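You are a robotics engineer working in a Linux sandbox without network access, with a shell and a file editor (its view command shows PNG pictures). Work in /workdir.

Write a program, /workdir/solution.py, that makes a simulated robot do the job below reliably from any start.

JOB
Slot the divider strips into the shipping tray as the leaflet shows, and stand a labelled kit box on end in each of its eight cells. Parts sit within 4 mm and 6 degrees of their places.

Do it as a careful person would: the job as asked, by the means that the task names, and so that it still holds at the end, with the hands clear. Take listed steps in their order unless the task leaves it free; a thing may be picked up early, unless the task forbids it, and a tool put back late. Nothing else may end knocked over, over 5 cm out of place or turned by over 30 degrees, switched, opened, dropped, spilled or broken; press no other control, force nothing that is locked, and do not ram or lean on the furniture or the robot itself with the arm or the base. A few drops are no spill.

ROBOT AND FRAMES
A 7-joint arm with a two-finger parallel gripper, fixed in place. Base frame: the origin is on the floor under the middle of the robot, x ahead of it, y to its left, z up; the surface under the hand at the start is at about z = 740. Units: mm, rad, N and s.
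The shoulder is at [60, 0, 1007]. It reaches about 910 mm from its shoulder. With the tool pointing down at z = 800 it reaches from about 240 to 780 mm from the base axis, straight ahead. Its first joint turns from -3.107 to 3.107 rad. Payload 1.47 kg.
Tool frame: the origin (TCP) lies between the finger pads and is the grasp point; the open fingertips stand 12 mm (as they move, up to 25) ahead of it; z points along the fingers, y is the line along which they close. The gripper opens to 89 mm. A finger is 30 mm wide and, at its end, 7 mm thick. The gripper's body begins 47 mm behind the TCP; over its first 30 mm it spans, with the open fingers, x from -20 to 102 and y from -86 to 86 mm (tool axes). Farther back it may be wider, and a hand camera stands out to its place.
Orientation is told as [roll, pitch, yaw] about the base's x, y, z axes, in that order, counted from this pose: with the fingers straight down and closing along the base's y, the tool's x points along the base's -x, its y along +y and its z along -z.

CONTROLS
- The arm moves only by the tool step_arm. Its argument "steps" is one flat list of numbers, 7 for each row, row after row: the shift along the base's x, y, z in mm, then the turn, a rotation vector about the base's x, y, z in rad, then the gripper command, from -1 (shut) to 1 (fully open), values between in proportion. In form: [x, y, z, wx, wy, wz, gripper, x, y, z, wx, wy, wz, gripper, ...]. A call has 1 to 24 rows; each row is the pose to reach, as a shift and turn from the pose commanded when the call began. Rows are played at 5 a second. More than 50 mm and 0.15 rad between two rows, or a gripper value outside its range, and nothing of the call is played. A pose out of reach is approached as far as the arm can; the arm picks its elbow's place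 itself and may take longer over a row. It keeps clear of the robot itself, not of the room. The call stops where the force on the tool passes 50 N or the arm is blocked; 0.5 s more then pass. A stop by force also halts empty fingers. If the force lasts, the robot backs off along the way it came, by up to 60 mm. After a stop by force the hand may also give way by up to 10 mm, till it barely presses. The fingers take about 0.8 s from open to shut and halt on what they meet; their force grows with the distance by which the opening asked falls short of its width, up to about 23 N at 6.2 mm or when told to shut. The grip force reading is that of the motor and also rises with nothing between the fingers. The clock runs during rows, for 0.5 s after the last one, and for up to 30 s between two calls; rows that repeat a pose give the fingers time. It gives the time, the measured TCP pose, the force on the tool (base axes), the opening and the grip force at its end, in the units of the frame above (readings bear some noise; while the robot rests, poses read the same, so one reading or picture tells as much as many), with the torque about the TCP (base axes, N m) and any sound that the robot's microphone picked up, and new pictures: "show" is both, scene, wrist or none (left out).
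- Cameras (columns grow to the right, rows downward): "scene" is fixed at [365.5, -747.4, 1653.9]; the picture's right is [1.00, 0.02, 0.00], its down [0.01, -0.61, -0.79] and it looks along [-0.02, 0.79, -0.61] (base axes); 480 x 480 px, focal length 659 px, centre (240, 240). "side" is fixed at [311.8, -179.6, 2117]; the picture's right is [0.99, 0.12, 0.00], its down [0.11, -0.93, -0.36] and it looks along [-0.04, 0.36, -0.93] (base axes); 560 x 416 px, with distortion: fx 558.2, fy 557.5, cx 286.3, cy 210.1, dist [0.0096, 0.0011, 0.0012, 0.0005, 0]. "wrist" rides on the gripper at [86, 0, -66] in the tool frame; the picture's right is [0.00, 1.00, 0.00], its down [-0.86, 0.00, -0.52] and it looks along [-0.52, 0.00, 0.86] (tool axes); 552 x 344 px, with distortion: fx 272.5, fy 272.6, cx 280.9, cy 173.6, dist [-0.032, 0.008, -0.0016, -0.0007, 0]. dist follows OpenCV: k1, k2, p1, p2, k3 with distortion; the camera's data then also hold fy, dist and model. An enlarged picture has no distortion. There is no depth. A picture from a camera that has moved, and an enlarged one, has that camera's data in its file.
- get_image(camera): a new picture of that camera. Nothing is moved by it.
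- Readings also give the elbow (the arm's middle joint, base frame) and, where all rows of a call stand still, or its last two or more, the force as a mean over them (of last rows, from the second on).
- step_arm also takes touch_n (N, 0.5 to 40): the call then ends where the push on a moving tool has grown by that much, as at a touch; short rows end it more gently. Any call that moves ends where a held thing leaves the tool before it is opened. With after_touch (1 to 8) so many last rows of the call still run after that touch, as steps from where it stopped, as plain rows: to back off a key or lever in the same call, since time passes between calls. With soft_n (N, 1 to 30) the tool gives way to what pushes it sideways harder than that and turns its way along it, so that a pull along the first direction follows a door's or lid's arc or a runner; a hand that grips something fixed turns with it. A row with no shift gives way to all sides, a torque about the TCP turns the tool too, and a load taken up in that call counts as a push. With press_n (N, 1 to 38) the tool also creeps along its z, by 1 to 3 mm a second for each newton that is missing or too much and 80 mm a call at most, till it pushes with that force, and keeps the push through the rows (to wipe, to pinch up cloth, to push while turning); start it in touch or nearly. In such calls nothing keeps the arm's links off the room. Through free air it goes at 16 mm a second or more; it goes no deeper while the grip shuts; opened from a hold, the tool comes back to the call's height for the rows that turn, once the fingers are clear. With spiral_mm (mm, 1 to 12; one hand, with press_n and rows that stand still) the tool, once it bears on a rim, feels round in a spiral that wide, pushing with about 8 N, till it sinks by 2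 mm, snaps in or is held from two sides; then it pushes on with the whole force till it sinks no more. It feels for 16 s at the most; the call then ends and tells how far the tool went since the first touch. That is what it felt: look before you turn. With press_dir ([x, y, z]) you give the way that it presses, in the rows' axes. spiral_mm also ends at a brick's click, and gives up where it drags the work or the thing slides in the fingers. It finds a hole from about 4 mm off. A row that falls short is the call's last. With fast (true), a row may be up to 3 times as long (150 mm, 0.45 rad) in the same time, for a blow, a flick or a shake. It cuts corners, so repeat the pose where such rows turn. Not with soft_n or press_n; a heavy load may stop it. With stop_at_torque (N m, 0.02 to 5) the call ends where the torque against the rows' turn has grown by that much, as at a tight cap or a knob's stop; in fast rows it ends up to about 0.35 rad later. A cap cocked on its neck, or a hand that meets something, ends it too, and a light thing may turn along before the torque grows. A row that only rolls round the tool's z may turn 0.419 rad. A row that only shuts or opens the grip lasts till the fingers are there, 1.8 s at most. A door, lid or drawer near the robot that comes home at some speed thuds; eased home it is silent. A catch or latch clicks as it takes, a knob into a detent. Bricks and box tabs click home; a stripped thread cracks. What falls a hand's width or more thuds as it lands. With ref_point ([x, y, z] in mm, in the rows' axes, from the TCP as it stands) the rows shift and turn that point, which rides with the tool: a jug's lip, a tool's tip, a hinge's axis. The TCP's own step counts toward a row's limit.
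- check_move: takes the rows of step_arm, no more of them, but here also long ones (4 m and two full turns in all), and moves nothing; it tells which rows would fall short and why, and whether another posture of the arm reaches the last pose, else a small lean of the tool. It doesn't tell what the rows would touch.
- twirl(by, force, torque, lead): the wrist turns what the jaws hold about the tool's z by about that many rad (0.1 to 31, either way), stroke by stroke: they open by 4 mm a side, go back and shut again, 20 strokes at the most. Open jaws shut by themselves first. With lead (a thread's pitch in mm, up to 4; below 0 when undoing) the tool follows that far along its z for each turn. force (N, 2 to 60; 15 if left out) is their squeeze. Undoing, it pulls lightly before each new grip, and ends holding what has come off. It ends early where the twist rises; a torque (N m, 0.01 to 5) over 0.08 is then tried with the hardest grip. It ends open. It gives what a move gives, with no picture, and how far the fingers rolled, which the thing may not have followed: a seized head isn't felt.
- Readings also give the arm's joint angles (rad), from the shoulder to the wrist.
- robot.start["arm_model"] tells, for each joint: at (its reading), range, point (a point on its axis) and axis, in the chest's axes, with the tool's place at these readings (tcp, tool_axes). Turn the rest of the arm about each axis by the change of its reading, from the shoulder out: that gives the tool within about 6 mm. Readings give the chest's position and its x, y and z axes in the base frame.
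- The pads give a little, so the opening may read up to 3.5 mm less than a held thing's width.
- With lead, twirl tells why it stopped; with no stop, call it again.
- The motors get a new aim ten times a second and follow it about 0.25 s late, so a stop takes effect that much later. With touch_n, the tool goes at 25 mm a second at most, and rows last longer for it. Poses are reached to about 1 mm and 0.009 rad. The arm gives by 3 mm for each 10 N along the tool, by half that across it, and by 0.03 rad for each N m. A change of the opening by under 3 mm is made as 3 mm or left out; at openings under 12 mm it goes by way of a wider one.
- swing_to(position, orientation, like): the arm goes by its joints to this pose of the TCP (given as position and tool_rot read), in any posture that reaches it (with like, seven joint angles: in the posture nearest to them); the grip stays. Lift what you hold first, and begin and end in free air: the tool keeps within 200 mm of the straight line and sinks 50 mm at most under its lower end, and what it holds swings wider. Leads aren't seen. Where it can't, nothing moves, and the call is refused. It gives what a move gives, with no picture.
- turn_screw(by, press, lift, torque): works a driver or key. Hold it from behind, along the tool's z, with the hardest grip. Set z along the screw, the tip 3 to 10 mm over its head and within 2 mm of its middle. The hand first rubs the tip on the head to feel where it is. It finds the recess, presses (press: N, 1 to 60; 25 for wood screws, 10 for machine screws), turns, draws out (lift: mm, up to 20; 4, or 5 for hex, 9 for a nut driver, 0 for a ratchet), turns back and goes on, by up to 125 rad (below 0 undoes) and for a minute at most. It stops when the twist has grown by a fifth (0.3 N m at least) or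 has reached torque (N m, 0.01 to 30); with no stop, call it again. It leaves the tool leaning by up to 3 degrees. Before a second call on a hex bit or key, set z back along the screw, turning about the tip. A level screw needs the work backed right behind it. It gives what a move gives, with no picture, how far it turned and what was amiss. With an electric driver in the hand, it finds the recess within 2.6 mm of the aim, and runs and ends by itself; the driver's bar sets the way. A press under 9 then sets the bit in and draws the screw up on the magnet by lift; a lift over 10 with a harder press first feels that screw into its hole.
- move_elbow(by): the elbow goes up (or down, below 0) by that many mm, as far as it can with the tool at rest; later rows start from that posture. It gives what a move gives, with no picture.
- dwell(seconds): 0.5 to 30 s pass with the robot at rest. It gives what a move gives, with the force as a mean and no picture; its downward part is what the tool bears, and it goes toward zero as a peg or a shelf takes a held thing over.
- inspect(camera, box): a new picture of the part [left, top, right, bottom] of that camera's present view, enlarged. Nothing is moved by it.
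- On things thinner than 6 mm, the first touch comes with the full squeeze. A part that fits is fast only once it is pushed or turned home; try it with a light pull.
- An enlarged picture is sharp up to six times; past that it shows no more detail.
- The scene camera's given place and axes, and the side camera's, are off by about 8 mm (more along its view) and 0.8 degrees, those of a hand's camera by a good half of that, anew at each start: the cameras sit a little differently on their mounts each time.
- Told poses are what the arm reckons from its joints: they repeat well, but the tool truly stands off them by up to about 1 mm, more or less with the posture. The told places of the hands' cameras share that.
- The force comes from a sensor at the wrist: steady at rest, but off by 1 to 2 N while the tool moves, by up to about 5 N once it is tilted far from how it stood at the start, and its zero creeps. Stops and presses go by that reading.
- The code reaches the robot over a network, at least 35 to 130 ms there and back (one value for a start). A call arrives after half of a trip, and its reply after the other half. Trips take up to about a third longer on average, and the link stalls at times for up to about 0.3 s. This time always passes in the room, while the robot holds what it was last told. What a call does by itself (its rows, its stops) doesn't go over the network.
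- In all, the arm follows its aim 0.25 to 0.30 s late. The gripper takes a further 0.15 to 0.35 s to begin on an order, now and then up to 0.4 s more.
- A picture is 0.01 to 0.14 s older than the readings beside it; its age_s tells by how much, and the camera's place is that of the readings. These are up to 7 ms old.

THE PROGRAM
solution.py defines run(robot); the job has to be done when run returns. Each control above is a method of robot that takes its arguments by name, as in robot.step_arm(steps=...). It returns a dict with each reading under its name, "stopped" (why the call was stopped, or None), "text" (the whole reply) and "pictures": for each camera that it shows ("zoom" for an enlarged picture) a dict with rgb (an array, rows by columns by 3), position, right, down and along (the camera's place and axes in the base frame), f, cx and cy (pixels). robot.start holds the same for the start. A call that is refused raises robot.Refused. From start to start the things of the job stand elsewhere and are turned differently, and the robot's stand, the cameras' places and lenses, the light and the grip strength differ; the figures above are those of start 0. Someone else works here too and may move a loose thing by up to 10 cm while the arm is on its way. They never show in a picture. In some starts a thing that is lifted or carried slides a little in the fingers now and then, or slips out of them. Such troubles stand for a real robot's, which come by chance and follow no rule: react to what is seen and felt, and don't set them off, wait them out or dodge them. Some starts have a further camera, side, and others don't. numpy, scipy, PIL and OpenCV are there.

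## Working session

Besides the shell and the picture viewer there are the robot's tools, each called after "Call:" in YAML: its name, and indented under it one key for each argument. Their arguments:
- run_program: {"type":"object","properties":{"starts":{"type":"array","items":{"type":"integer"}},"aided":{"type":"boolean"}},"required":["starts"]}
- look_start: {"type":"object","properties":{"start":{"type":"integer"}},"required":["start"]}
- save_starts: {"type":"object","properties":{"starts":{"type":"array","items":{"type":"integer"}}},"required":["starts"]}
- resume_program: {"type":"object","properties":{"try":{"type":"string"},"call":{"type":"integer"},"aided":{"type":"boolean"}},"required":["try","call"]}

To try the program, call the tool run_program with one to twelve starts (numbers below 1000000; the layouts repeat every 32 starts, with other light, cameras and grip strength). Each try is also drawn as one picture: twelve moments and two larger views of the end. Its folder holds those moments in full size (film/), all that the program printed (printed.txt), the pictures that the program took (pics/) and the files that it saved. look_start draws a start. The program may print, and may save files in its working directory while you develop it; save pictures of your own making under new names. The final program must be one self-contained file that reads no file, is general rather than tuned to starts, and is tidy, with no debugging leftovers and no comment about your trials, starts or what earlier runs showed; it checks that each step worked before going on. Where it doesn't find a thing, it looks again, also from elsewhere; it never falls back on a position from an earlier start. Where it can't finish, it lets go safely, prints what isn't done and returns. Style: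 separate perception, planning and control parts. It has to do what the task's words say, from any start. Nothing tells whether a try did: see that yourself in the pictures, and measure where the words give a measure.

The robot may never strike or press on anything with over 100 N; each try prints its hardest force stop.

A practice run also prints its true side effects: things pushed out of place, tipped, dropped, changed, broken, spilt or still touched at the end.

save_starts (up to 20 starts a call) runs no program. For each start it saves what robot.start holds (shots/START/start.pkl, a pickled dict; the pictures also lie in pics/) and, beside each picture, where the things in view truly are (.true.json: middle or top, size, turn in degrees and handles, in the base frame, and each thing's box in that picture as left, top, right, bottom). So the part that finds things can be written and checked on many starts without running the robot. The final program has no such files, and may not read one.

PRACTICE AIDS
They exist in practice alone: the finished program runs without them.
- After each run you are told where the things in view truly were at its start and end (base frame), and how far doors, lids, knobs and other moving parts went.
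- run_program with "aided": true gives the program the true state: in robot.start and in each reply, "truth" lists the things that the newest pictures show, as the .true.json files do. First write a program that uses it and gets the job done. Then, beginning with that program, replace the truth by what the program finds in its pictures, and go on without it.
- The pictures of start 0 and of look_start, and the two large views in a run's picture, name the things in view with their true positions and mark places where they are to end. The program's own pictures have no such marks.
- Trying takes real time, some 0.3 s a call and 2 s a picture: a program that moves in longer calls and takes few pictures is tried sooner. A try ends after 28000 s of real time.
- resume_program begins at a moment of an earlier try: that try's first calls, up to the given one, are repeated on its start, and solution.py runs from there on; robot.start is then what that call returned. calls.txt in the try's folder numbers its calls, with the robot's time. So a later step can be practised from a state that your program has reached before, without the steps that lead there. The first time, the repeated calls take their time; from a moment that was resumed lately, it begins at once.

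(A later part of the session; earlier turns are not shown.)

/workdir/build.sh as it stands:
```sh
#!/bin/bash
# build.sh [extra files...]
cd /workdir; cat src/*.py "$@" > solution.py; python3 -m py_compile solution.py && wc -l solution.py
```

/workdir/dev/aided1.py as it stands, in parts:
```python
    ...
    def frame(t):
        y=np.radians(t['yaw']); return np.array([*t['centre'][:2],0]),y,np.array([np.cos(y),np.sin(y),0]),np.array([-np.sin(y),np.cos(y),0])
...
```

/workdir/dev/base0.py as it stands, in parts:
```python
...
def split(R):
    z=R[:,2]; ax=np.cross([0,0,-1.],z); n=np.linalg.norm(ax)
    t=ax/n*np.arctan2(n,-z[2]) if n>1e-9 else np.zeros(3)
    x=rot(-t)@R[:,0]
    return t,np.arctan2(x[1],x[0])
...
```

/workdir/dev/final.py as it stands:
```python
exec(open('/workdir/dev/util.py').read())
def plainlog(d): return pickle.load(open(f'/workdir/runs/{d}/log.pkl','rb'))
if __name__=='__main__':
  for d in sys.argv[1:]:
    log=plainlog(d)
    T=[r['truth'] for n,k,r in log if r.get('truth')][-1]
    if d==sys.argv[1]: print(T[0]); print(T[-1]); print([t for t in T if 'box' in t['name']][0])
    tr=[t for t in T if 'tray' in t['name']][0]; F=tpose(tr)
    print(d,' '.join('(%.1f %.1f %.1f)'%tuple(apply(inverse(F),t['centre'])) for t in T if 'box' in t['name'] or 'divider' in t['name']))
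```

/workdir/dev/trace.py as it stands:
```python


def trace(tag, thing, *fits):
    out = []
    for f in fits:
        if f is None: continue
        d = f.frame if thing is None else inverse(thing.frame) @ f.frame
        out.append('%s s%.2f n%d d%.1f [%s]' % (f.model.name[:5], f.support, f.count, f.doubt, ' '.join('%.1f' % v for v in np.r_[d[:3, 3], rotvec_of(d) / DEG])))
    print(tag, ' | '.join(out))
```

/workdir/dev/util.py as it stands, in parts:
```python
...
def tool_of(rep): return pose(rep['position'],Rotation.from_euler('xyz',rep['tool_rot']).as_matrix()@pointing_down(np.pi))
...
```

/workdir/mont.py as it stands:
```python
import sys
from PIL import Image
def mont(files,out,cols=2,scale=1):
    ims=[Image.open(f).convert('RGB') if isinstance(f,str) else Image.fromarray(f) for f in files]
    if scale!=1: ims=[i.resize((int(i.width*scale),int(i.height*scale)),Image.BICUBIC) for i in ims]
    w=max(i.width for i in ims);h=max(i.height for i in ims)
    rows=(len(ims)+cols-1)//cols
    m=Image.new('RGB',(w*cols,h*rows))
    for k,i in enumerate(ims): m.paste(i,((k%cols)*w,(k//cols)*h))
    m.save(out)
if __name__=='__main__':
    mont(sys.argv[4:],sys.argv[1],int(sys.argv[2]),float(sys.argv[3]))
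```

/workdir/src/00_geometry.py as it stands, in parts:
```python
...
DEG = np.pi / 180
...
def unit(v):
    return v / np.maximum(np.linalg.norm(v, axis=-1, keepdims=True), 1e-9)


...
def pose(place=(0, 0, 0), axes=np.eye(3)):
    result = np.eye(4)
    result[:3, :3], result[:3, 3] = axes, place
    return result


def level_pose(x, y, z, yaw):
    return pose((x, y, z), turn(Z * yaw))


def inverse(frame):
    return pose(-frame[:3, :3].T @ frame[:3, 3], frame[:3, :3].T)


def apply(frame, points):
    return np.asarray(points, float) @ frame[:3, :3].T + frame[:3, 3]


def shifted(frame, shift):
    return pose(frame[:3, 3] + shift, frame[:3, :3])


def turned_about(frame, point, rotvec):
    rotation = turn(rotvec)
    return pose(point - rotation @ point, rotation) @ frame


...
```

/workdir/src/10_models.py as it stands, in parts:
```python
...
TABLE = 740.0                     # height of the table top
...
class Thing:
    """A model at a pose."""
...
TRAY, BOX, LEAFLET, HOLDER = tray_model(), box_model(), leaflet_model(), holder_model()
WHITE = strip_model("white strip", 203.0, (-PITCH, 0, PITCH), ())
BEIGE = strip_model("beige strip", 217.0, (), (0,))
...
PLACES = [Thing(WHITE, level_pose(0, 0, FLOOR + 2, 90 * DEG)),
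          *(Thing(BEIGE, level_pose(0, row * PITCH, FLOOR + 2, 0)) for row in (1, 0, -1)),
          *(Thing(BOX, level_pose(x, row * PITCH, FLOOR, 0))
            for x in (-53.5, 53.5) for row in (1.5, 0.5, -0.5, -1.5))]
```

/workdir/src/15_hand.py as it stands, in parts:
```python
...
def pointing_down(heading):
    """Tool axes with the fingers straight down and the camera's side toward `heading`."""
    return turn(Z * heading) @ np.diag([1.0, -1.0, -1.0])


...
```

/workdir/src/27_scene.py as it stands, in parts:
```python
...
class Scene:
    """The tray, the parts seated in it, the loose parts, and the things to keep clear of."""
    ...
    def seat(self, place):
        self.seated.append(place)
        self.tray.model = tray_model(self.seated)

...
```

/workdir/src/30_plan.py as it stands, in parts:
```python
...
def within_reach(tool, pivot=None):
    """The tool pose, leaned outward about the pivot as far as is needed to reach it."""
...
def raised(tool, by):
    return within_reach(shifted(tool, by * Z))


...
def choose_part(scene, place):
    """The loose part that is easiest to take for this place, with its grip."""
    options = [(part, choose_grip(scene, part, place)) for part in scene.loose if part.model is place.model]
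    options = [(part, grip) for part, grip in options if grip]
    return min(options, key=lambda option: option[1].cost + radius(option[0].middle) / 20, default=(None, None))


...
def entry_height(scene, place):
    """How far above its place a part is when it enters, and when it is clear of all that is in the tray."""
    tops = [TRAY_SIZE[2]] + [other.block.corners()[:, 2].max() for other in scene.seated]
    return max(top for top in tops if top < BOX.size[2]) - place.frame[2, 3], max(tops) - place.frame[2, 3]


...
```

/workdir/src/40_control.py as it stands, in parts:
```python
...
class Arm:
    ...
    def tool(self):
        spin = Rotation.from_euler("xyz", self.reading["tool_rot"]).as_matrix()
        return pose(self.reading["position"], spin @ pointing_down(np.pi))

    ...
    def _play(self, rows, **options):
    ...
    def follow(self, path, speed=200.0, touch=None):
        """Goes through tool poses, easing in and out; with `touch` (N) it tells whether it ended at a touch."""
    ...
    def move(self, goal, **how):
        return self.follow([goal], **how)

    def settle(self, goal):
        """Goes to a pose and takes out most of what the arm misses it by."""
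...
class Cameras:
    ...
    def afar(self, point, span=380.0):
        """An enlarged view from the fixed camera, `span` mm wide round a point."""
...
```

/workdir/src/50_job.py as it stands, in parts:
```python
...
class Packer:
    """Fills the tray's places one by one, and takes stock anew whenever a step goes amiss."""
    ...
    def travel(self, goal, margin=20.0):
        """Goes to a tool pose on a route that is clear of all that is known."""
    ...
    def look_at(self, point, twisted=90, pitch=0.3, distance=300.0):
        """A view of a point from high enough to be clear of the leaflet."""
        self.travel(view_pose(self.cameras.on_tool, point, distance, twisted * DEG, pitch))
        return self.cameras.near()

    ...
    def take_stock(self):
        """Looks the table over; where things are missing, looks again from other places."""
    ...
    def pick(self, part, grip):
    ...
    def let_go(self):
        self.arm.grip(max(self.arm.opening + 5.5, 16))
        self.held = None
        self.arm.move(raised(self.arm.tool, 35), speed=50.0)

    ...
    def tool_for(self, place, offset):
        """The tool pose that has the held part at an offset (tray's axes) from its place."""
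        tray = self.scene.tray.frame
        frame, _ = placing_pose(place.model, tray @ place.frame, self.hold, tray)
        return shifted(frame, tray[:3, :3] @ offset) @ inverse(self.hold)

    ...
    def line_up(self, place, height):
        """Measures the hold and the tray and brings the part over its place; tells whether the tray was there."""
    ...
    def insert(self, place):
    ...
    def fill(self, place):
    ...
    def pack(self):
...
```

Call:
run_program:
  starts: [1,8,12,16]
  aided: true

```text
start 1: the program ran to its end; ended at 352 s after 222 calls; force stops 0; side effects: none; picture: runs/010_start1/film.png
truly, at the start (base frame, mm): shipping tray middle [438.0, 432.0, 775.0], turned -43.0 degrees; white divider strip middle [562.0, 180.0, 789.0], turned -53.0 degrees; beige divider strip middle [610.0, 216.0, 789.0], turned -53.0 degrees; beige divider strip middle [658.0, 252.0, 789.0], turned -53.0 degrees; beige divider strip middle [706.0, 288.0, 789.0], turned -53.0 degrees; labelled kit box middle [190.0, 453.0, 815.0], turned -32.0 degrees; labelled kit box middle [237.0, 540.0, 815.0], turned -37.0 degrees; labelled kit box middle [290.0, 606.0, 815.0], turned -35.0 degrees; labelled kit box middle [390.0, 672.0, 815.0], turned -47.0 degrees; labelled kit box middle [74.0, 579.0, 815.0], turned 43.0 degrees; labelled kit box middle [119.0, 665.0, 815.0], turned -47.0 degrees; labelled kit box middle [188.0, 685.0, 815.0], turned -50.0 degrees; labelled kit box middle [246.0, 739.0, 815.0], turned -66.0 degrees
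truly, at the end (base frame, mm): shipping tray middle [439.0, 433.0, 775.0], turned -44.0 degrees; white divider strip middle [439.0, 433.0, 791.0], turned 47.0 degrees; beige divider strip middle [472.0, 470.0, 791.0], turned 136.0 degrees; beige divider strip middle [439.0, 433.0, 791.0], turned 136.0 degrees; beige divider strip middle [404.0, 397.0, 791.0], turned -44.0 degrees; labelled kit box middle [452.0, 525.0, 820.0], turned -44.0 degrees; labelled kit box middle [418.0, 489.0, 820.0], turned -43.0 degrees; labelled kit box middle [290.0, 606.0, 815.0], turned -35.0 degrees; labelled kit box middle [390.0, 672.0, 815.0], turned -47.0 degrees; labelled kit box middle [74.0, 579.0, 815.0], turned 43.0 degrees; labelled kit box middle [119.0, 665.0, 815.0], turned -47.0 degrees; labelled kit box middle [188.0, 685.0, 815.0], turned -50.0 degrees; labelled kit box middle [246.0, 739.0, 815.0], turned -66.0 degrees; leaflet middle [685.0, 515.0, 873.0], turned -45.0 degrees; strip holder middle [634.0, 234.0, 751.0], turned -53.0 degrees

start 8: the program ran to its end; ended at 388 s after 248 calls; force stops 0; side effects: none; picture: runs/010_start8/film.png
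truly, at the start (base frame, mm): shipping tray middle [537.0, 337.0, 775.0], turned -44.0 degrees; white divider strip middle [597.0, 57.0, 789.0], turned -55.0 degrees; beige divider strip middle [646.0, 91.0, 789.0], turned -55.0 degrees; beige divider strip middle [695.0, 125.0, 789.0], turned -55.0 degrees; beige divider strip middle [745.0, 159.0, 789.0], turned -55.0 degrees; labelled kit box middle [279.0, 360.0, 815.0], turned -49.0 degrees; labelled kit box middle [346.0, 411.0, 815.0], turned -32.0 degrees; labelled kit box middle [406.0, 478.0, 815.0], turned -34.0 degrees; labelled kit box middle [475.0, 563.0, 815.0], turned -19.0 degrees; labelled kit box middle [192.0, 487.0, 815.0], turned -58.0 degrees; labelled kit box middle [234.0, 558.0, 815.0], turned -47.0 degrees; labelled kit box middle [297.0, 594.0, 815.0], turned -51.0 degrees; labelled kit box middle [442.0, 708.0, 815.0], turned -76.0 degrees
truly, at the end (base frame, mm): shipping tray middle [532.0, 342.0, 775.0], turned -44.0 degrees; white divider strip middle [532.0, 342.0, 791.0], turned 46.0 degrees; beige divider strip middle [567.0, 378.0, 791.0], turned -44.0 degrees; beige divider strip middle [532.0, 342.0, 791.0], turned -44.0 degrees; beige divider strip middle [497.0, 306.0, 791.0], turned 136.0 degrees; labelled kit box middle [545.0, 436.0, 820.0], turned -44.0 degrees; labelled kit box middle [346.0, 411.0, 815.0], turned -32.0 degrees; labelled kit box middle [406.0, 478.0, 815.0], turned -34.0 degrees; labelled kit box middle [475.0, 563.0, 815.0], turned -19.0 degrees; labelled kit box middle [510.0, 399.0, 820.0], turned -45.0 degrees; labelled kit box middle [234.0, 558.0, 815.0], turned -47.0 degrees; labelled kit box middle [297.0, 594.0, 815.0], turned -51.0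 degrees; labelled kit box middle [442.0, 708.0, 815.0], turned -76.0 degrees; leaflet middle [817.0, 377.0, 873.0], turned -44.0 degrees; strip holder middle [671.0, 108.0, 751.0], turned -56.0 degrees

start 12: the program ran to its end; ended at 343 s after 201 calls; force stops 0; side effects: none; picture: runs/010_start12/film.png
truly, at the start (base frame, mm): shipping tray middle [463.0, 283.0, 775.0], turned -49.0 degrees; white divider strip middle [568.0, 46.0, 789.0], turned -52.0 degrees; beige divider strip middle [615.0, 83.0, 789.0], turned -52.0 degrees; beige divider strip middle [662.0, 120.0, 789.0], turned -52.0 degrees; beige divider strip middle [709.0, 158.0, 789.0], turned -52.0 degrees; labelled kit box middle [219.0, 384.0, 815.0], turned -63.0 degrees; labelled kit box middle [297.0, 423.0, 815.0], turned -34.0 degrees; labelled kit box middle [351.0, 478.0, 815.0], turned -47.0 degrees; labelled kit box middle [406.0, 550.0, 815.0], turned -63.0 degrees; labelled kit box middle [115.0, 484.0, 815.0], turned -38.0 degrees; labelled kit box middle [152.0, 559.0, 815.0], turned -36.0 degrees; labelled kit box middle [224.0, 601.0, 815.0], turned -51.0 degrees; labelled kit box middle [294.0, 629.0, 815.0], turned -38.0 degrees
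truly, at the end (base frame, mm): shipping tray middle [464.0, 282.0, 775.0], turned -49.0 degrees; white divider strip middle [464.0, 282.0, 791.0], turned 41.0 degrees; beige divider strip middle [503.0, 315.0, 791.0], turned -49.0 degrees; beige divider strip middle [464.0, 283.0, 791.0], turned -49.0 degrees; beige divider strip middle [427.0, 250.0, 791.0], turned -49.0 degrees; labelled kit box middle [486.0, 372.0, 820.0], turned -49.0 degrees; labelled kit box middle [297.0, 423.0, 815.0], turned -34.0 degrees; labelled kit box middle [351.0, 478.0, 815.0], turned -47.0 degrees; labelled kit box middle [406.0, 550.0, 815.0], turned -63.0 degrees; labelled kit box middle [448.0, 340.0, 820.0], turned -50.0 degrees; labelled kit box middle [152.0, 559.0, 815.0], turned -36.0 degrees; labelled kit box middle [224.0, 601.0, 815.0], turned -51.0 degrees; labelled kit box middle [294.0, 629.0, 815.0], turned -38.0 degrees; leaflet middle [705.0, 403.0, 873.0], turned -46.0 degrees; strip holder middle [638.0, 101.0, 751.0], turned -52.0 degrees

start 16: the program ran to its end; ended at 335 s after 184 calls; force stops 0; side effects: sh kit0 on the floor; picture: runs/010_start16/film.png
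truly, at the start (base frame, mm): shipping tray middle [472.0, 348.0, 775.0], turned -45.0 degrees; white divider strip middle [670.0, 42.0, 789.0], turned -13.0 degrees; beige divider strip middle [684.0, 101.0, 789.0], turned -13.0 degrees; beige divider strip middle [698.0, 159.0, 789.0], turned -13.0 degrees; beige divider strip middle [711.0, 217.0, 789.0], turned -13.0 degrees; labelled kit box middle [234.0, 402.0, 815.0], turned -47.0 degrees; labelled kit box middle [292.0, 448.0, 815.0], turned -39.0 degrees; labelled kit box middle [354.0, 510.0, 815.0], turned -63.0 degrees; labelled kit box middle [503.0, 587.0, 815.0], turned -28.0 degrees; labelled kit box middle [142.0, 505.0, 815.0], turned -41.0 degrees; labelled kit box middle [203.0, 565.0, 815.0], turned -55.0 degrees; labelled kit box middle [233.0, 636.0, 815.0], turned -51.0 degrees; labelled kit box middle [386.0, 689.0, 815.0], turned -33.0 degrees
truly, at the end (base frame, mm): shipping tray middle [473.0, 349.0, 775.0], turned -45.0 degrees; white divider strip middle [473.0, 348.0, 791.0], turned 45.0 degrees; beige divider strip middle [508.0, 384.0, 791.0], turned -45.0 degrees; beige divider strip middle [473.0, 349.0, 791.0], turned -45.0 degrees; beige divider strip middle [438.0, 313.0, 791.0], turned 135.0 degrees; labelled kit box middle [-228.0, 926.0, 21.0], turned -63.0 degrees; labelled kit box middle [292.0, 451.0, 815.0], turned -40.0 degrees; labelled kit box middle [355.0, 510.0, 815.0], turned -62.0 degrees; labelled kit box middle [503.0, 587.0, 815.0], turned -28.0 degrees; labelled kit box middle [138.0, 507.0, 815.0], turned -42.0 degrees; labelled kit box middle [203.0, 565.0, 815.0], turned -55.0 degrees; labelled kit box middle [233.0, 636.0, 815.0], turned -51.0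 degrees; labelled kit box middle [386.0, 689.0, 815.0], turned -33.0 degrees; leaflet middle [752.0, 425.0, 873.0], turned -46.0 degrees
```

```bash
cd /workdir && cat > dev/sum.sh <<'EOF'
#!/bin/bash
cd /workdir; for d in runs/$1_*; do echo "== ${d#runs/}"; grep -nE "Looking again|DONE|CRASH|^cpu|heard|left the tool|^[A-Za-z]*Error|Not done" $d/printed.txt | cut -c1-${2:-190}; done
EOF
chmod +x dev/sum.sh; dev/sum.sh 010; grep -h "^fixed" runs/010*/printed.txt; grep -B14 -A3 "left the tool" runs/010_start16/printed.txt | cut -c1-200
```

```text
== 010_start1
246:DONE
247:cpu 55.306226382 MB 315
== 010_start12
228:DONE
229:cpu 56.91393685 MB 314
== 010_start16
177:  #156 t277 [297.6, 422.6, 1083.1] [-0.005, -0.001, -0.817] [-0.6, 0.0, -0.1] 15.6 row 4: the held thing left the tool; the commande heard: thud
178:Looking again: the arm stopped in row 4: the held thing left the tool; the commanded pose is now the measured one.
179:  #157 t278 [297.4, 422.4, 1083.3] [-0.007, -0.003, -0.819] [-0.6, 0.5, -0.2] 20.7  heard: thud, thud
202:CRASH Traceback (most recent call last):
214:SystemError: fallen part
216:cpu 55.595012374 MB 313
== 010_start8
276:DONE
277:cpu 60.205400753 MB 319
fixed camera tray s1.00 n238 d0.9 [-19.5 -10.2 7.6 0.2 0.3 1.0]
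fixed camera tray s0.79 n288 d2.8 [-14.7 20.1 13.2 0.1 0.5 -0.3]
fixed camera tray s0.99 n272 d1.1 [-5.9 -5.9 -1.5 -0.3 -0.1 0.2]
fixed camera tray s0.88 n273 d1.3 [1.5 -13.6 0.5 0.1 -0.2 0.3]
at place beige s0.95 n349 d0.4 [1.6 -0.2 1.7 -0.3 -0.6 -0.1]
--- place 4 from [234.66 401.11 815.  ] grip cost 2 open 58 
  #145 t259 [335.0, 333.2, 974.2] [0.005, 0.003, -2.372] [-0.4, 0.3, -0.5] 69.6 
  #146 t263 [234.3, 400.4, 965.9] [0.005, 0.0, -0.817] [-0.6, 0.2, -0.3] 69.6 
confirm kit b s0.62 n167 d0.3 [-0.2 -0.2 0.0 0.0 0.0 -0.2]
gone? kit b s0.73 n174 d0.2 [0.1 0.4 0.0 0.0 0.0 0.4]
gone? kit b s0.79 n258 d0.2 [0.2 0.1 0.0 0.0 0.0 -0.1]
  #148 t265 [235.1, 401.2, 936.2] [-0.001, 0.005, -0.819] [-0.7, 0.2, 0.2] 57.6 
  #149 t268 [233.9, 400.9, 896.3] [-0.004, -0.002, -0.818] [-0.6, 0.3, 0.1] 57.6 
confirm kit b s0.70 n179 d0.6 [0.2 0.2 0.9 0.0 -0.0 0.2]
  #151 t270 [234.5, 400.8, 895.6] [-0.003, -0.002, -0.82] [-0.6, 0.1, -0.2] 42.0 
  #152 t272 [234.1, 400.7, 907.8] [-0.005, -0.002, -0.82] [-0.4, 0.4, -0.3] 41.1 
hold kit b s0.55 n264 d0.5 [-2.3 -0.3 -6.7 -0.1 0.1 -0.2] | kit b s0.81 n376 d0.4 [-2.4 -0.2 -10.5 0.2 0.1 -0.4]
  #155 t275 [234.3, 401.4, 1082.2] [-0.007, -0.003, -0.82] [-0.7, 0.2, -2.0] 41.1 
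  #156 t277 [297.6, 422.6, 1083.1] [-0.005, -0.001, -0.817] [-0.6, 0.0, -0.1] 15.6 row 4: the held thing left the tool; the commande heard: thud
Looking again: the arm stopped in row 4: the held thing left the tool; the commanded pose is now the measured one.
  #157 t278 [297.4, 422.4, 1083.3] [-0.007, -0.003, -0.819] [-0.6, 0.5, -0.2] 20.7  heard: thud, thud
  #158 t280 [297.4, 422.7, 1118.3] [-0.007, -0.003, -0.819] [-0.8, 0.4, -0.4] 20.7 
  #159 t283 [297.4, 422.7, 1118.2] [-0.007, -0.003, -0.819] [-0.8, 0.3, -0.3] 88.8 
```

View /workdir/runs/010_start16/film.png

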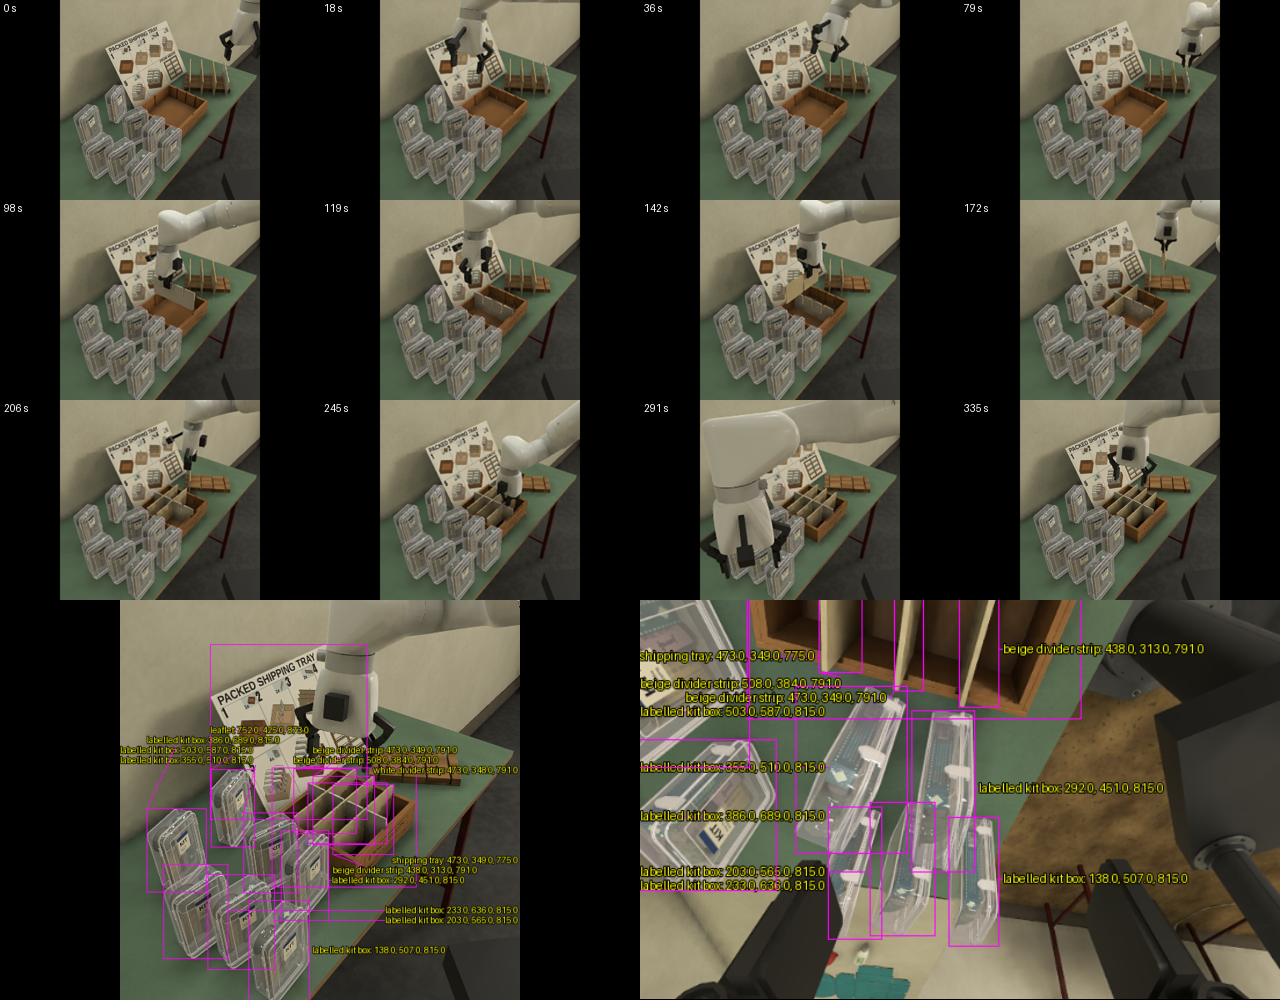

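```bash
cd /workdir && cat > dev/slides.py <<'EOF'
import sys; sys.path.insert(0,'/workdir/dev')
a=sys.argv[1:]; 
from final import *
# true in-hand motion of the held part, from the aided logs
for d in sorted(x.split('/')[-2] for p in a for x in glob.glob(f'/workdir/runs/{p}*/log.pkl')):
    log=plainlog(d); last=log[0][2]; ref=None; out=[]; picks=0
    for k,(n,kw,r) in enumerate(log):
        if n!='inspect' and 'position' in r:
            last=r
            if r.get('stopped') and 'left the tool' in r['stopped']: out.append(f'p{picks} #{k} OUT z{r["position"][2]:.0f} dt{r["t"]-t0:.0f}')
            shut=n=='step_arm' and kw['steps'][-1]<-0.95
            if n=='step_arm' and not shut: ref=None
            elif shut and ref is None and seen:
                T=tool_of(r); c=[t for t in seen if 'box' in t['name'] or 'divider' in t['name']]
                if not c: continue
                t=min(c,key=lambda t:np.linalg.norm(np.array(t['centre'])-apply(T,55*Z)))
                ref=apply(inverse(T),t['centre']); name=t['name']; picks+=1; t0=r['t']; z0=T[2,3]
        if r.get('truth') and r['pictures']:
            seen=r['truth']
            if ref is not None:
                T=tool_of(last); c=[apply(inverse(T),t['centre']) for t in seen if t['name']==name]
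                if c:
                    p=min(c,key=lambda p:np.linalg.norm(p-ref))
                    if 2.2<np.linalg.norm(p-ref)<60: out.append(f'p{picks}{name[0]} #{k} dt{last["t"]-t0:.0f} dz{T[2,3]-z0:.0f} {np.round(p-ref).astype(int)}'); ref=p
    print(d,'picks',picks,'; '.join(out[:8]))
EOF
python3 dev/slides.py 00 010 2>&1 | cut -c1-330
```

```text
006_start0 picks 0 
006_start11 picks 0 
006_start13 picks 0 
006_start16 picks 0 
006_start2 picks 0 
006_start3 picks 0 
006_start4 picks 0 
006_start5 picks 0 
006_start6 picks 0 
006_start7 picks 0 
006_start8 picks 0 
006_start9 picks 0 
007_start2 picks 0 
008_start0 picks 1 p1 #37 OUT z944 dt4
008_start2 picks 15 p4b #184 dt18 dz98 [ 1 -2  0]; p12l #637 dt2 dz11 [-1 -4  3]; p13l #684 dt61 dz244 [-1 -2  0]; p14l #723 dt12 dz178 [0 2 0]
009_start1 picks 1 p1w #61 dt41 dz94 [-4  1 -7]; p1w #83 dt72 dz89 [-2 -1 -8]; p1w #142 dt158 dz82 [-1  0 -2]
009_start4 picks 13 p4b #117 dt12 dz112 [ 1  2 -1]; p13l #363 dt12 dz177 [-1  2  0]
009_start5 picks 13 
009_start6 picks 12 
009_start7 picks 12 p7l #194 dt7 dz176 [-1 -1  3]; p8l #218 dt7 dz176 [ 0 -1  5]; p11l #306 dt17 dz98 [-1  0  5]
009_start8 picks 13 p1w #86 dt81 dz72 [-2 -1 -1]; p2b #217 dt115 dz100 [-2  0 -3]; p3b #337 dt105 dz101 [-1  0 -3]; p4b #442 dt91 dz81 [-1  1 -2]; p4b #470 dt132 dz82 [ 0  1 -2]
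010_start1 picks 6 p1w #38 dt9 dz87 [0 0 3]; p2b #70 dt2 dz24 [ 5 -1 19]; p2b #75 dt12 dz134 [3 1 8]; p3b #118 dt16 dz94 [0 1 2]; p4b #139 dt8 dz105 [2 1 3]
010_start12 picks 6 
010_start16 picks 5 p5l #153 dt2 dz12 [ 1  0 11]; p5 #156 OUT z1083 dt7
010_start8 picks 6 p2b #89 dt30 dz111 [-2  0 -6]
```

```bash
cd /workdir && cat > dev/harness.py <<'EOF'


import pickle as _pk, traceback as _tb, time as _tm, copy as _cp
_MODELS = {m.name: m for m in (BOX, WHITE, BEIGE, LEAFLET, HOLDER)}
def _snap(p):
    if p is None or not getattr(p, 'scene', None): return None
    s = p.scene
    return _cp.deepcopy(dict(mount=p.cameras.mount, offset=p.cameras.offset, tray=s.tray.frame, seated=[PLACES.index(x) for x in s.seated],
                loose=[(t.model.name, t.frame) for t in s.loose], fixtures=[(t.model.name, t.frame) for t in s.fixtures.values()],
                footings=np.array(s.footings), bearing=p.work_bearing, hold=p.hold, asked=p.arm.asked_opening,
                held=s.loose.index(p.held) if p.held in s.loose else None))
def _restore(p, d):
    p.cameras.mount, p.cameras.offset, p.work_bearing = d['mount'], d['offset'], d['bearing']
    s = p.scene = Scene(d['tray'])
    for k in d['seated']: s.seat(PLACES[k])
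    s.loose = [Thing(_MODELS[n], f) for n, f in d['loose']]
    s.fixtures = {_MODELS[n]: Thing(_MODELS[n], f) for n, f in d['fixtures']}
    s.footings = list(d['footings']); p.hold = d['hold']; p.arm.asked_opening = d['asked']
    p.held = None if d['held'] is None else s.loose[d['held']]
class _Rec:
    def __init__(s, r):
        s._r = r; s.start = r.start; s.Refused = r.Refused; s.packer = None; s.hook = None; s.truth = []
        s.log = [('start', {}, s._strip(r.start))]
    def _strip(s, rep):
        d = dict(rep); d['pictures'] = {k: {a: b for a, b in v.items() if a != 'rgb'} for k, v in rep.get('pictures', {}).items()}
        return d
    def __getattr__(s, name):
        def call(**kw):
            s.log[-1][2]['state'] = _snap(s.packer)
            if s.hook: kw = s.hook(name, kw)
            rep = getattr(s._r, name)(**kw)
            s.log.append((name, kw, s._strip(rep)))
            if rep.get('truth') and rep.get('pictures'): s.truth = rep['truth']
            if 'position' in rep and name != 'inspect':
                print('  #%d t%.0f' % (len(s.log) - 1, rep['t']), rep['position'], rep['tool_rot'], rep['contact_force'], rep['opening'], (rep['stopped'] or '')[11:60], *[l for l in rep['text'].split('\n') if l.startswith(('heard', 'out of'))])
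            return rep
        return call
def run(robot):
    rec = _Rec(robot)
    np.set_printoptions(precision=2, suppress=True, linewidth=200)
    g = globals()
    try:
        if 'RESUME' in g:
            folder, call = RESUME
            old = _pk.load(open(f'/workdir/runs/{folder}/log.pkl', 'rb'))
            rec.start = _pk.load(open(f'/workdir/runs/{folder}/first.pkl', 'rb'))
            p = Packer(rec)
            rec.log = old[:call + 1]
            for n, k, r in rec.log: r['earlier'] = True
            p.arm.reading = [r for n, k, r in rec.log if n != 'inspect' and 'position' in r][-1]
            _restore(p, old[call][2]['state'])
        else:
            p = Packer(rec)
        _pk.dump(rec.start, open('first.pkl', 'wb'))
        rec.packer = p
        if 'experiment' in g: experiment(p, rec)
        else: p.pack()
    except Exception:
        print('CRASH', _tb.format_exc())
    rec.log[-1][2]['state'] = _snap(rec.packer)
    _pk.dump(rec.log, open('log.pkl', 'wb'))
    import resource; print('cpu', _tm.process_time(), 'MB', resource.getrusage(0).ru_maxrss // 1024)
    print(' ' * 3000)
EOF
cat > dev/exp1.py <<'EOF'


def experiment(p, rec):
    """How thick are the fingers? Strips and first box as usual, then a deep grip beside it."""
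    p.take_stock()
    for place in PLACES[:5]: p.fill(place)
    print('READY', len(rec.log) - 1)
EOF
./build.sh dev/trace.py dev/exp1.py dev/harness.py
```

```text
1572 solution.py
```

Call:
run_program:
  starts: [4]
  aided: true

```text
start 4: the program ran to its end; ended at 313 s after 183 calls; force stops 0; side effects: none; picture: runs/011_start4/film.png
truly, at the start (base frame, mm): shipping tray middle [470.0, 316.0, 775.0], turned -42.0 degrees; white divider strip middle [591.0, 72.0, 789.0], turned -56.0 degrees; beige divider strip middle [640.0, 106.0, 789.0], turned -56.0 degrees; beige divider strip middle [690.0, 139.0, 789.0], turned -56.0 degrees; beige divider strip middle [739.0, 173.0, 789.0], turned -56.0 degrees; labelled kit box middle [267.0, 412.0, 815.0], turned -43.0 degrees; labelled kit box middle [330.0, 449.0, 815.0], turned -32.0 degrees; labelled kit box middle [378.0, 503.0, 815.0], turned -42.0 degrees; labelled kit box middle [460.0, 586.0, 815.0], turned -55.0 degrees; labelled kit box middle [144.0, 526.0, 815.0], turned -27.0 degrees; labelled kit box middle [204.0, 575.0, 815.0], turned -51.0 degrees; labelled kit box middle [280.0, 644.0, 815.0], turned -46.0 degrees; labelled kit box middle [354.0, 683.0, 815.0], turned 141.0 degrees
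truly, at the end (base frame, mm): shipping tray middle [472.0, 318.0, 775.0], turned -42.0 degrees; white divider strip middle [473.0, 318.0, 791.0], turned 48.0 degrees; beige divider strip middle [506.0, 355.0, 791.0], turned -42.0 degrees; beige divider strip middle [472.0, 318.0, 791.0], turned -42.0 degrees; beige divider strip middle [440.0, 280.0, 791.0], turned 138.0 degrees; labelled kit box middle [267.0, 412.0, 815.0], turned -43.0 degrees; labelled kit box middle [484.0, 410.0, 820.0], turned -42.0 degrees; labelled kit box middle [378.0, 503.0, 815.0], turned -42.0 degrees; labelled kit box middle [460.0, 586.0, 815.0], turned -55.0 degrees; labelled kit box middle [144.0, 526.0, 815.0], turned -27.0 degrees; labelled kit box middle [204.0, 575.0, 815.0], turned -51.0 degrees; labelled kit box middle [280.0, 644.0, 815.0], turned -46.0 degrees; labelled kit box middle [354.0, 683.0, 815.0], turned 141.0 degrees; leaflet middle [727.0, 457.0, 873.0], turned -43.0 degrees; strip holder middle [665.0, 122.0, 751.0], turned -56.0 degrees
```

```bash
cd /workdir && cat > dev/exp2.py <<'EOF'


RESUME = ('011_start4', 183)
def show(p, rec, tag):
    p.cameras.afar(p.arm.tool[:3, 3], 170)
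    T = inverse(p.scene.tray.frame)
    print(tag, [(np.round(apply(T, t['centre']), 1).tolist(), t['tilt']) for t in rec.truth if ('box' in t['name'] or 'tray' in t['name']) and abs(apply(T, t['centre'])[0]) < 100], 'F', T[:3, :3] @ p.arm.reading['contact_force'])
def experiment(p, rec):
    place = PLACES[5]
    part, grip = choose_part(p.scene, place)
    grip.tool = shifted(grip.tool, -16 * Z)
    p.pick(part, grip)
    entry, clear = entry_height(p.scene, place)
    p.travel(within_reach(p.tool_for(place, (clear + 22) * Z)))
    p.line_up(place, clear + 22)
    p.arm.move(p.tool_for(place, np.r_[0, -0.5, entry + 5]), touch=5.0)
    p.line_up(place, entry + 5)
    p.arm.move(p.tool_for(place, np.r_[0, -0.5, 40]), touch=5.0)
    p.arm.settle(p.tool_for(place, np.r_[0, -3, 40]))
    for h in (40, 32, 28, 24, 20, 16, 12, 8, 4, 0):
        t = p.arm.move(p.tool_for(place, np.r_[0, -3, h]), touch=6.0)
        show(p, rec, f'H {h} depth {33.7 - h:.0f}')
        if t: break
    p.arm.grip(p.arm.opening + 4)
    show(p, rec, 'H open')
    p.arm.move(raised(p.arm.tool, 45), speed=30.0)
    show(p, rec, 'H out')
EOF
./build.sh dev/trace.py dev/exp2.py dev/harness.py
```

```text
1592 solution.py
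```

Call:
resume_program:
  try: "011_start4"
  call: 183
  aided: true

```text
start 4: the program ran to its end; ended at 364 s after 40 calls; force stops 0; side effects: none; picture: runs/012_start4/film.png
truly, at the start (base frame, mm): shipping tray middle [470.0, 316.0, 775.0], turned -42.0 degrees; white divider strip middle [591.0, 72.0, 789.0], turned -56.0 degrees; beige divider strip middle [640.0, 106.0, 789.0], turned -56.0 degrees; beige divider strip middle [690.0, 139.0, 789.0], turned -56.0 degrees; beige divider strip middle [739.0, 173.0, 789.0], turned -56.0 degrees; labelled kit box middle [267.0, 412.0, 815.0], turned -43.0 degrees; labelled kit box middle [330.0, 449.0, 815.0], turned -32.0 degrees; labelled kit box middle [378.0, 503.0, 815.0], turned -42.0 degrees; labelled kit box middle [460.0, 586.0, 815.0], turned -55.0 degrees; labelled kit box middle [144.0, 526.0, 815.0], turned -27.0 degrees; labelled kit box middle [204.0, 575.0, 815.0], turned -51.0 degrees; labelled kit box middle [280.0, 644.0, 815.0], turned -46.0 degrees; labelled kit box middle [354.0, 683.0, 815.0], turned 141.0 degrees
truly, at the end (base frame, mm): shipping tray middle [472.0, 318.0, 775.0], turned -42.0 degrees; white divider strip middle [472.0, 317.0, 791.0], turned 48.0 degrees; beige divider strip middle [506.0, 355.0, 791.0], turned -42.0 degrees; beige divider strip middle [472.0, 317.0, 791.0], turned -42.0 degrees; beige divider strip middle [439.0, 280.0, 791.0], turned 138.0 degrees; labelled kit box middle [449.0, 371.0, 820.0], turned -42.0 degrees; labelled kit box middle [484.0, 410.0, 820.0], turned -42.0 degrees; labelled kit box middle [378.0, 503.0, 815.0], turned -42.0 degrees; labelled kit box middle [460.0, 586.0, 815.0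], turned -55.0 degrees; labelled kit box middle [144.0, 526.0, 815.0], turned -27.0 degrees; labelled kit box middle [204.0, 575.0, 815.0], turned -51.0 degrees; labelled kit box middle [280.0, 644.0, 815.0], turned -46.0 degrees; labelled kit box middle [354.0, 683.0, 815.0], turned 141.0 degrees; leaflet middle [727.0, 457.0, 873.0], turned -43.0 degrees; strip holder middle [665.0, 122.0, 751.0], turned -56.0 degrees
```

```bash
cd /workdir && d=$(ls -d runs/012*); ls $d $d/pics | head -30 | tr '\n' ' '; grep -E "^H |CRASH|Error" $d/printed.txt
```

```text
runs/012_start4: calls.txt film film.png first.pkl log.pkl pics printed.txt solution.py  runs/012_start4/pics: 213_zoom.json 213_zoom.png 215_zoom.json 215_zoom.png 219_zoom.json 219_zoom.png 222_zoom.json 222_zoom.png 223_zoom.json 223_zoom.png 226_zoom.json 226_zoom.png 227_zoom.json 227_zoom.png 233_zoom.json 233_zoom.png 234_zoom.json 234_zoom.png 243_zoom.json H 40 depth -6 [([-1.1, -1.4, 35.3], 0), ([-53.8, 20.9, 120.3], 0), ([-54.2, 74.7, 80.3], 0)] F [-0.58 -0.26 -1.5 ]
H 32 depth 2 [([-1.1, -1.4, 35.3], 0), ([-53.8, 22.3, 112.3], 1), ([-54.2, 74.7, 80.3], 0)] F [-0.94 -0.45 -1.  ]
H 28 depth 6 [([-1.1, -1.4, 35.3], 0), ([-53.8, 20.9, 107.3], 0), ([-54.2, 74.7, 80.3], 0)] F [-0.79 -0.18 -1.5 ]
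H 24 depth 10 [([-1.1, -1.4, 35.3], 0), ([-53.1, 21.6, 106.3], 0), ([-54.2, 74.7, 80.3], 0)] F [-0.17 -0.7   3.3 ]
H 20 depth 14 [([-1.1, -1.4, 35.3], 0), ([-54.5, 21.6, 106.3], 0), ([-54.2, 74.7, 80.3], 0)] F [-0.68  0.6  -1.1 ]
H open [([-1.1, -1.4, 35.3], 0), ([-53.8, 22.3, 80.3], 0), ([-54.2, 74.7, 80.3], 0)] F [-0.57  0.03 -0.1 ]
H out [([-1.1, -1.4, 35.3], 0), ([-53.8, 22.3, 80.3], 0), ([-54.2, 74.7, 80.3], 0)] F [-0.57 -0.11 -0.5 ]
```

```bash
cd /workdir && ls runs/012_start4/pics/*.png | tail -7 | head -6 | xargs python3 mont.py viz/a.png 3 1; cat $(ls runs/012_start4/pics/*.json | tail -1)
```

```text
{"position": [588.6, -285.1, 1623.4], "right": [0.9547, 0.2975, 0.0], "down": [0.2376, -0.7624, -0.6019], "along": [-0.1791, 0.5746, -0.7986], "f": 2647.2, "cx": 87.8, "cy": 684.9, "age_s": 0.052}
```

View /workdir/viz/a.png

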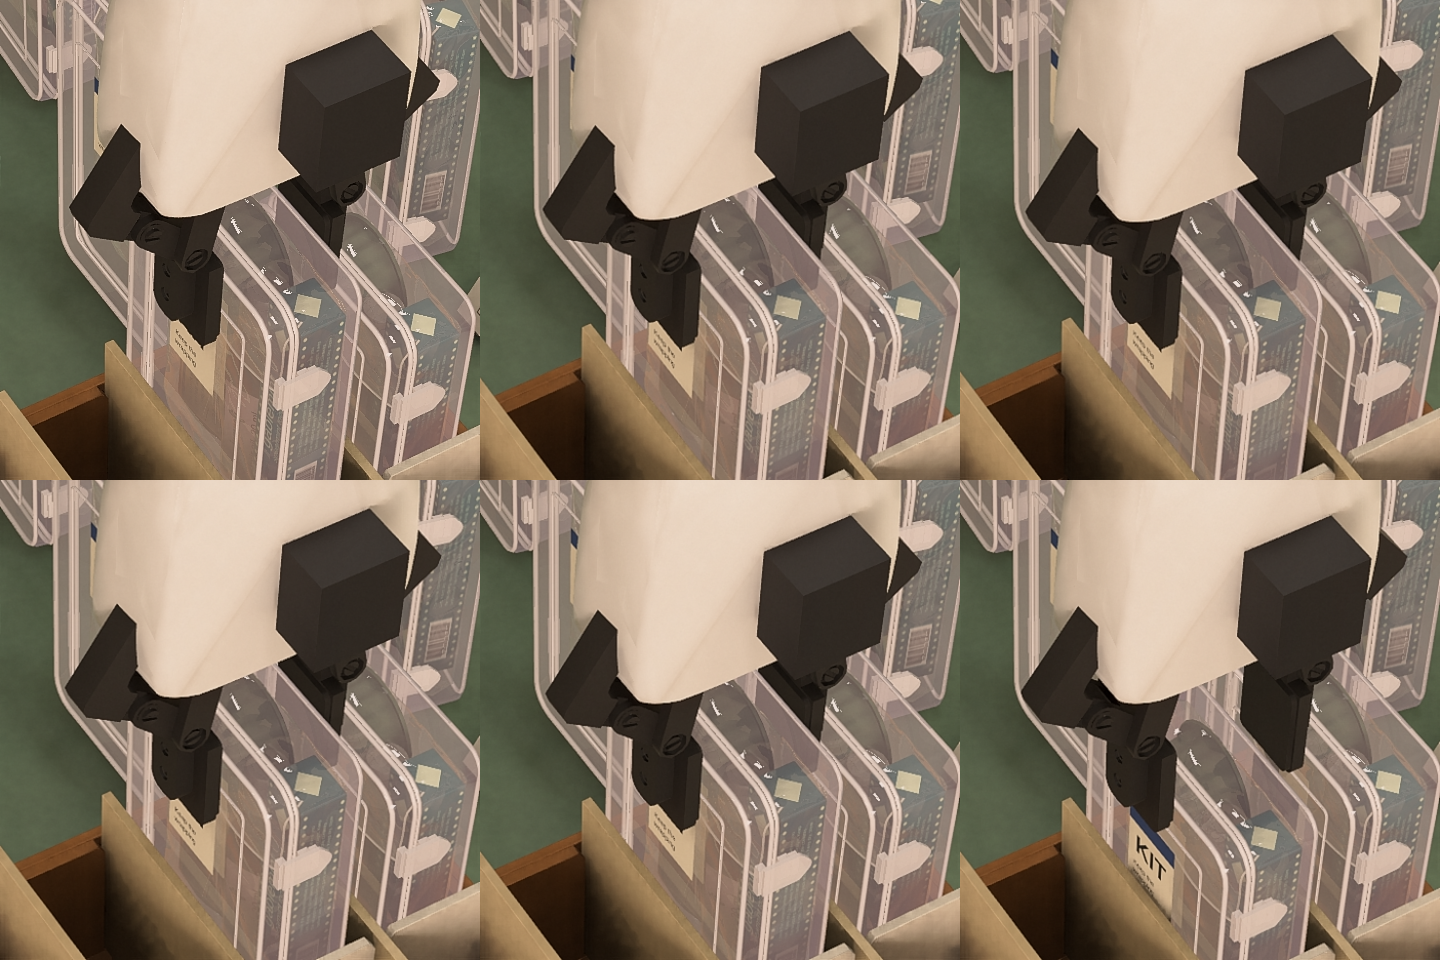

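```bash
cd /workdir && grep -c heard runs/012_start4/printed.txt; cat > dev/exp3.py <<'EOF'


RESUME = ('011_start4', 183)
def drag(p, rec, way, tag):
    arm = p.arm
    f0 = np.array(rec.dwell(seconds=1)['contact_force'])
    arm.move(shifted(arm.tool, -40 * Z), speed=15.0, touch=3.0)
    arm.move(shifted(arm.tool, -4.5 * Z), speed=15.0)
    for k in range(5):
        arm._play([shifted(arm.tool, way * d) for d in (1.5, 3, 4.5)])
        f = np.array(arm.reading['contact_force']) - f0
        print('H', tag, f, 'mu', -f @ way / f[2])
    arm.move(shifted(arm.tool, 10 * Z))
def experiment(p, rec):
    place = PLACES[5]
    part, grip = choose_part(p.scene, place)
    grip.tool = shifted(grip.tool, -22 * Z)
    p.pick(part, grip)
    p.arm.move(shifted(p.arm.tool, 40 * unit(np.array([1, 1, 0.]))))
    drag(p, rec, -part.frame[:3, 0], 'box-table')
    p.arm.move(shifted(p.arm.tool, -20 * Z), speed=15.0, touch=3.0)
    part.frame = p.arm.tool @ p.hold
    p.let_go()
    p.arm.move(shifted(p.arm.tool, 50 * Z))
    p.arm.grip(0)
    p.travel(pose((690, -90, 785), pointing_down(-50 * DEG)))
    drag(p, rec, p.arm.tool[:3, 0], 'tip-table')
    print(rec.check_move(steps=[0, 0, 200, 0, 0, 0, 1, 0, 0, 200, 0, 1.5, 0, 1])['text'])
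    print(rec.check_move(steps=[0, 0, 200, 0, 0, 0, 1, 0, 0, 200, 0, -1.5, 0, 1]))
EOF
./build.sh dev/trace.py dev/exp3.py dev/harness.py
```

```text
0
1594 solution.py
```

Call:
resume_program:
  try: "011_start4"
  call: 183
  aided: true

```text
start 4: the program ran to its end; ended at 373 s after 38 calls; force stops 0; side effects: none; picture: runs/013_start4/film.png
truly, at the start (base frame, mm): shipping tray middle [470.0, 316.0, 775.0], turned -42.0 degrees; white divider strip middle [591.0, 72.0, 789.0], turned -56.0 degrees; beige divider strip middle [640.0, 106.0, 789.0], turned -56.0 degrees; beige divider strip middle [690.0, 139.0, 789.0], turned -56.0 degrees; beige divider strip middle [739.0, 173.0, 789.0], turned -56.0 degrees; labelled kit box middle [267.0, 412.0, 815.0], turned -43.0 degrees; labelled kit box middle [330.0, 449.0, 815.0], turned -32.0 degrees; labelled kit box middle [378.0, 503.0, 815.0], turned -42.0 degrees; labelled kit box middle [460.0, 586.0, 815.0], turned -55.0 degrees; labelled kit box middle [144.0, 526.0, 815.0], turned -27.0 degrees; labelled kit box middle [204.0, 575.0, 815.0], turned -51.0 degrees; labelled kit box middle [280.0, 644.0, 815.0], turned -46.0 degrees; labelled kit box middle [354.0, 683.0, 815.0], turned 141.0 degrees
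truly, at the end (base frame, mm): shipping tray middle [472.0, 318.0, 775.0], turned -42.0 degrees; white divider strip middle [473.0, 318.0, 791.0], turned 48.0 degrees; beige divider strip middle [506.0, 355.0, 791.0], turned -42.0 degrees; beige divider strip middle [472.0, 318.0, 791.0], turned -42.0 degrees; beige divider strip middle [440.0, 280.0, 791.0], turned 138.0 degrees; labelled kit box middle [280.0, 456.0, 815.0], turned -43.0 degrees; labelled kit box middle [484.0, 410.0, 820.0], turned -42.0 degrees; labelled kit box middle [378.0, 503.0, 815.0], turned -42.0 degrees; labelled kit box middle [460.0, 586.0, 815.0], turned -55.0 degrees; labelled kit box middle [144.0, 526.0, 815.0], turned -27.0 degrees; labelled kit box middle [204.0, 575.0, 815.0], turned -51.0 degrees; labelled kit box middle [280.0, 644.0, 815.0], turned -46.0 degrees; labelled kit box middle [354.0, 683.0, 815.0], turned 141.0 degrees; strip holder middle [665.0, 122.0, 751.0], turned -56.0 degrees
```

```bash
cd /workdir && d=$(ls -d runs/013*); grep -E "^H |CRASH|Error" $d/printed.txt; tail -8 $d/printed.txt | cut -c1-900
```

```text
H box-table [ 1.2 -1.4  7.4] mu 0.24588951439231532
H box-table [ 1.5 -0.4  6.7] mu 0.2032993522064491
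H box-table [ 1.7 -1.   7.2] mu 0.26603837365725064
H box-table [ 1.6 -0.9  6.8] mu 0.2610013691681961
H box-table [ 1.6 -0.5  7. ] mu 0.2147048689993025
H tip-table [-4.2  2.7  8.7] mu 0.549202058557105
H tip-table [-2.8  2.6  6.8] mu 0.5592254338813071
H tip-table [-3.5  3.6  8.6] mu 0.5840507710057375
H tip-table [-3.2  2.9  7.3] mu 0.5876842069468438
H tip-table [-4.2  3.8  8.6] mu 0.653951081536138
H tip-table [-3.2  2.9  7.3] mu 0.5876842069468438
  #218 t371 [705.2, -104.2, 764.9] [0.002, 0.001, 2.266] [-4.6, 4.4, 8.8] 0.0 
H tip-table [-4.2  3.8  8.6] mu 0.653951081536138
  #219 t373 [704.3, -107.1, 770.1] [0.005, 0.0, 2.264] [-0.5, 0.7, 0.0] 0.0 
would fall short: row 2 (row 2: the arm is stretched; short by 2.0 mm and 1.361 rad; no clear posture reaches the last pose from here)
{'stopped': None, 'text': 'every row is in reach', 'every row is in reach': '', 'truth': [{'name': 'shipping tray', 'centre': [472.0, 318.0, 775.0], 'size': [230.0, 216.0, 70.0], 'yaw': -42.0, 'tilt': 0, 'foot_top_z': [740.0, 810.0]}, {'name': 'white divider strip', 'centre': [473.0, 318.0, 791.0], 'size': [203.0, 4.0, 88.0], 'yaw': 48.0, 'tilt': 0, 'foot_top_z': [747.0, 835.0]}, {'name': 'beige divider strip', 'centre': [506.0, 355.0, 791.0], 'size': [217.0, 4.0, 88.0], 'yaw': -42.0, 'tilt': 0, 'foot_top_z': [747.0, 835.0]}, {'name': 'beige divider strip', 'centre': [472.0, 318.0, 791.0], 'size': [217.0, 4.0, 88.0], 'yaw': -42.0, 'tilt': 0, 'foot_top_z': [747.0, 835.0]}, {'name': 'beige divider strip', 'centre': [440.0, 280.0, 791.0], 'size': [217.0, 4.0, 88.0], 'yaw': 138.0, 'tilt': 0, 'foot_top_z': [747.0, 835.0]}, {'name': 'labelled kit box', 'centre': [280.0, 456.0, 815.0], 'size': 
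cpu 3.86779026 MB 132
                                                                                                                                                                                                                                                                                                                                                                                                                                                                                                                                                                                                                                                                                                                                                                                                                                                                                                                                    
```

```bash
cd /workdir && cat > dev/exp4.py <<'EOF'


RESUME = ('011_start4', 183)
def experiment(p, rec):
    """Lay a box flat right of the holder."""
    arm = p.arm
    part, grip = choose_part(p.scene, PLACES[5])
    grip.tool = shifted(grip.tool, -12 * Z)
    p.pick(part, grip)
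    spot = level_pose(640, -95, TABLE + 3, -45 * DEG)
    p.travel(shifted(spot, 30 * Z) @ inverse(p.hold))
    edge = apply(spot, 21 * Y)
    arm.follow([turned_about(spot, edge, -spot[:3, 0] * a * DEG) @ inverse(p.hold) for a in range(0, 50, 5)], speed=80.)
    arm.grip(88)
    arm.move(arm.tool @ pose(-60 * Z))
    p.held = None; p.scene.loose.remove(part)
    arm.move(shifted(arm.tool, 80 * Z))
    p.look_at(np.array([700, -40, 760.]))
    print('READY', len(rec.log) - 1, [t for t in rec.truth if t['tilt'] > 10])
EOF
./build.sh dev/trace.py dev/exp4.py dev/harness.py
```

```text
1584 solution.py
```

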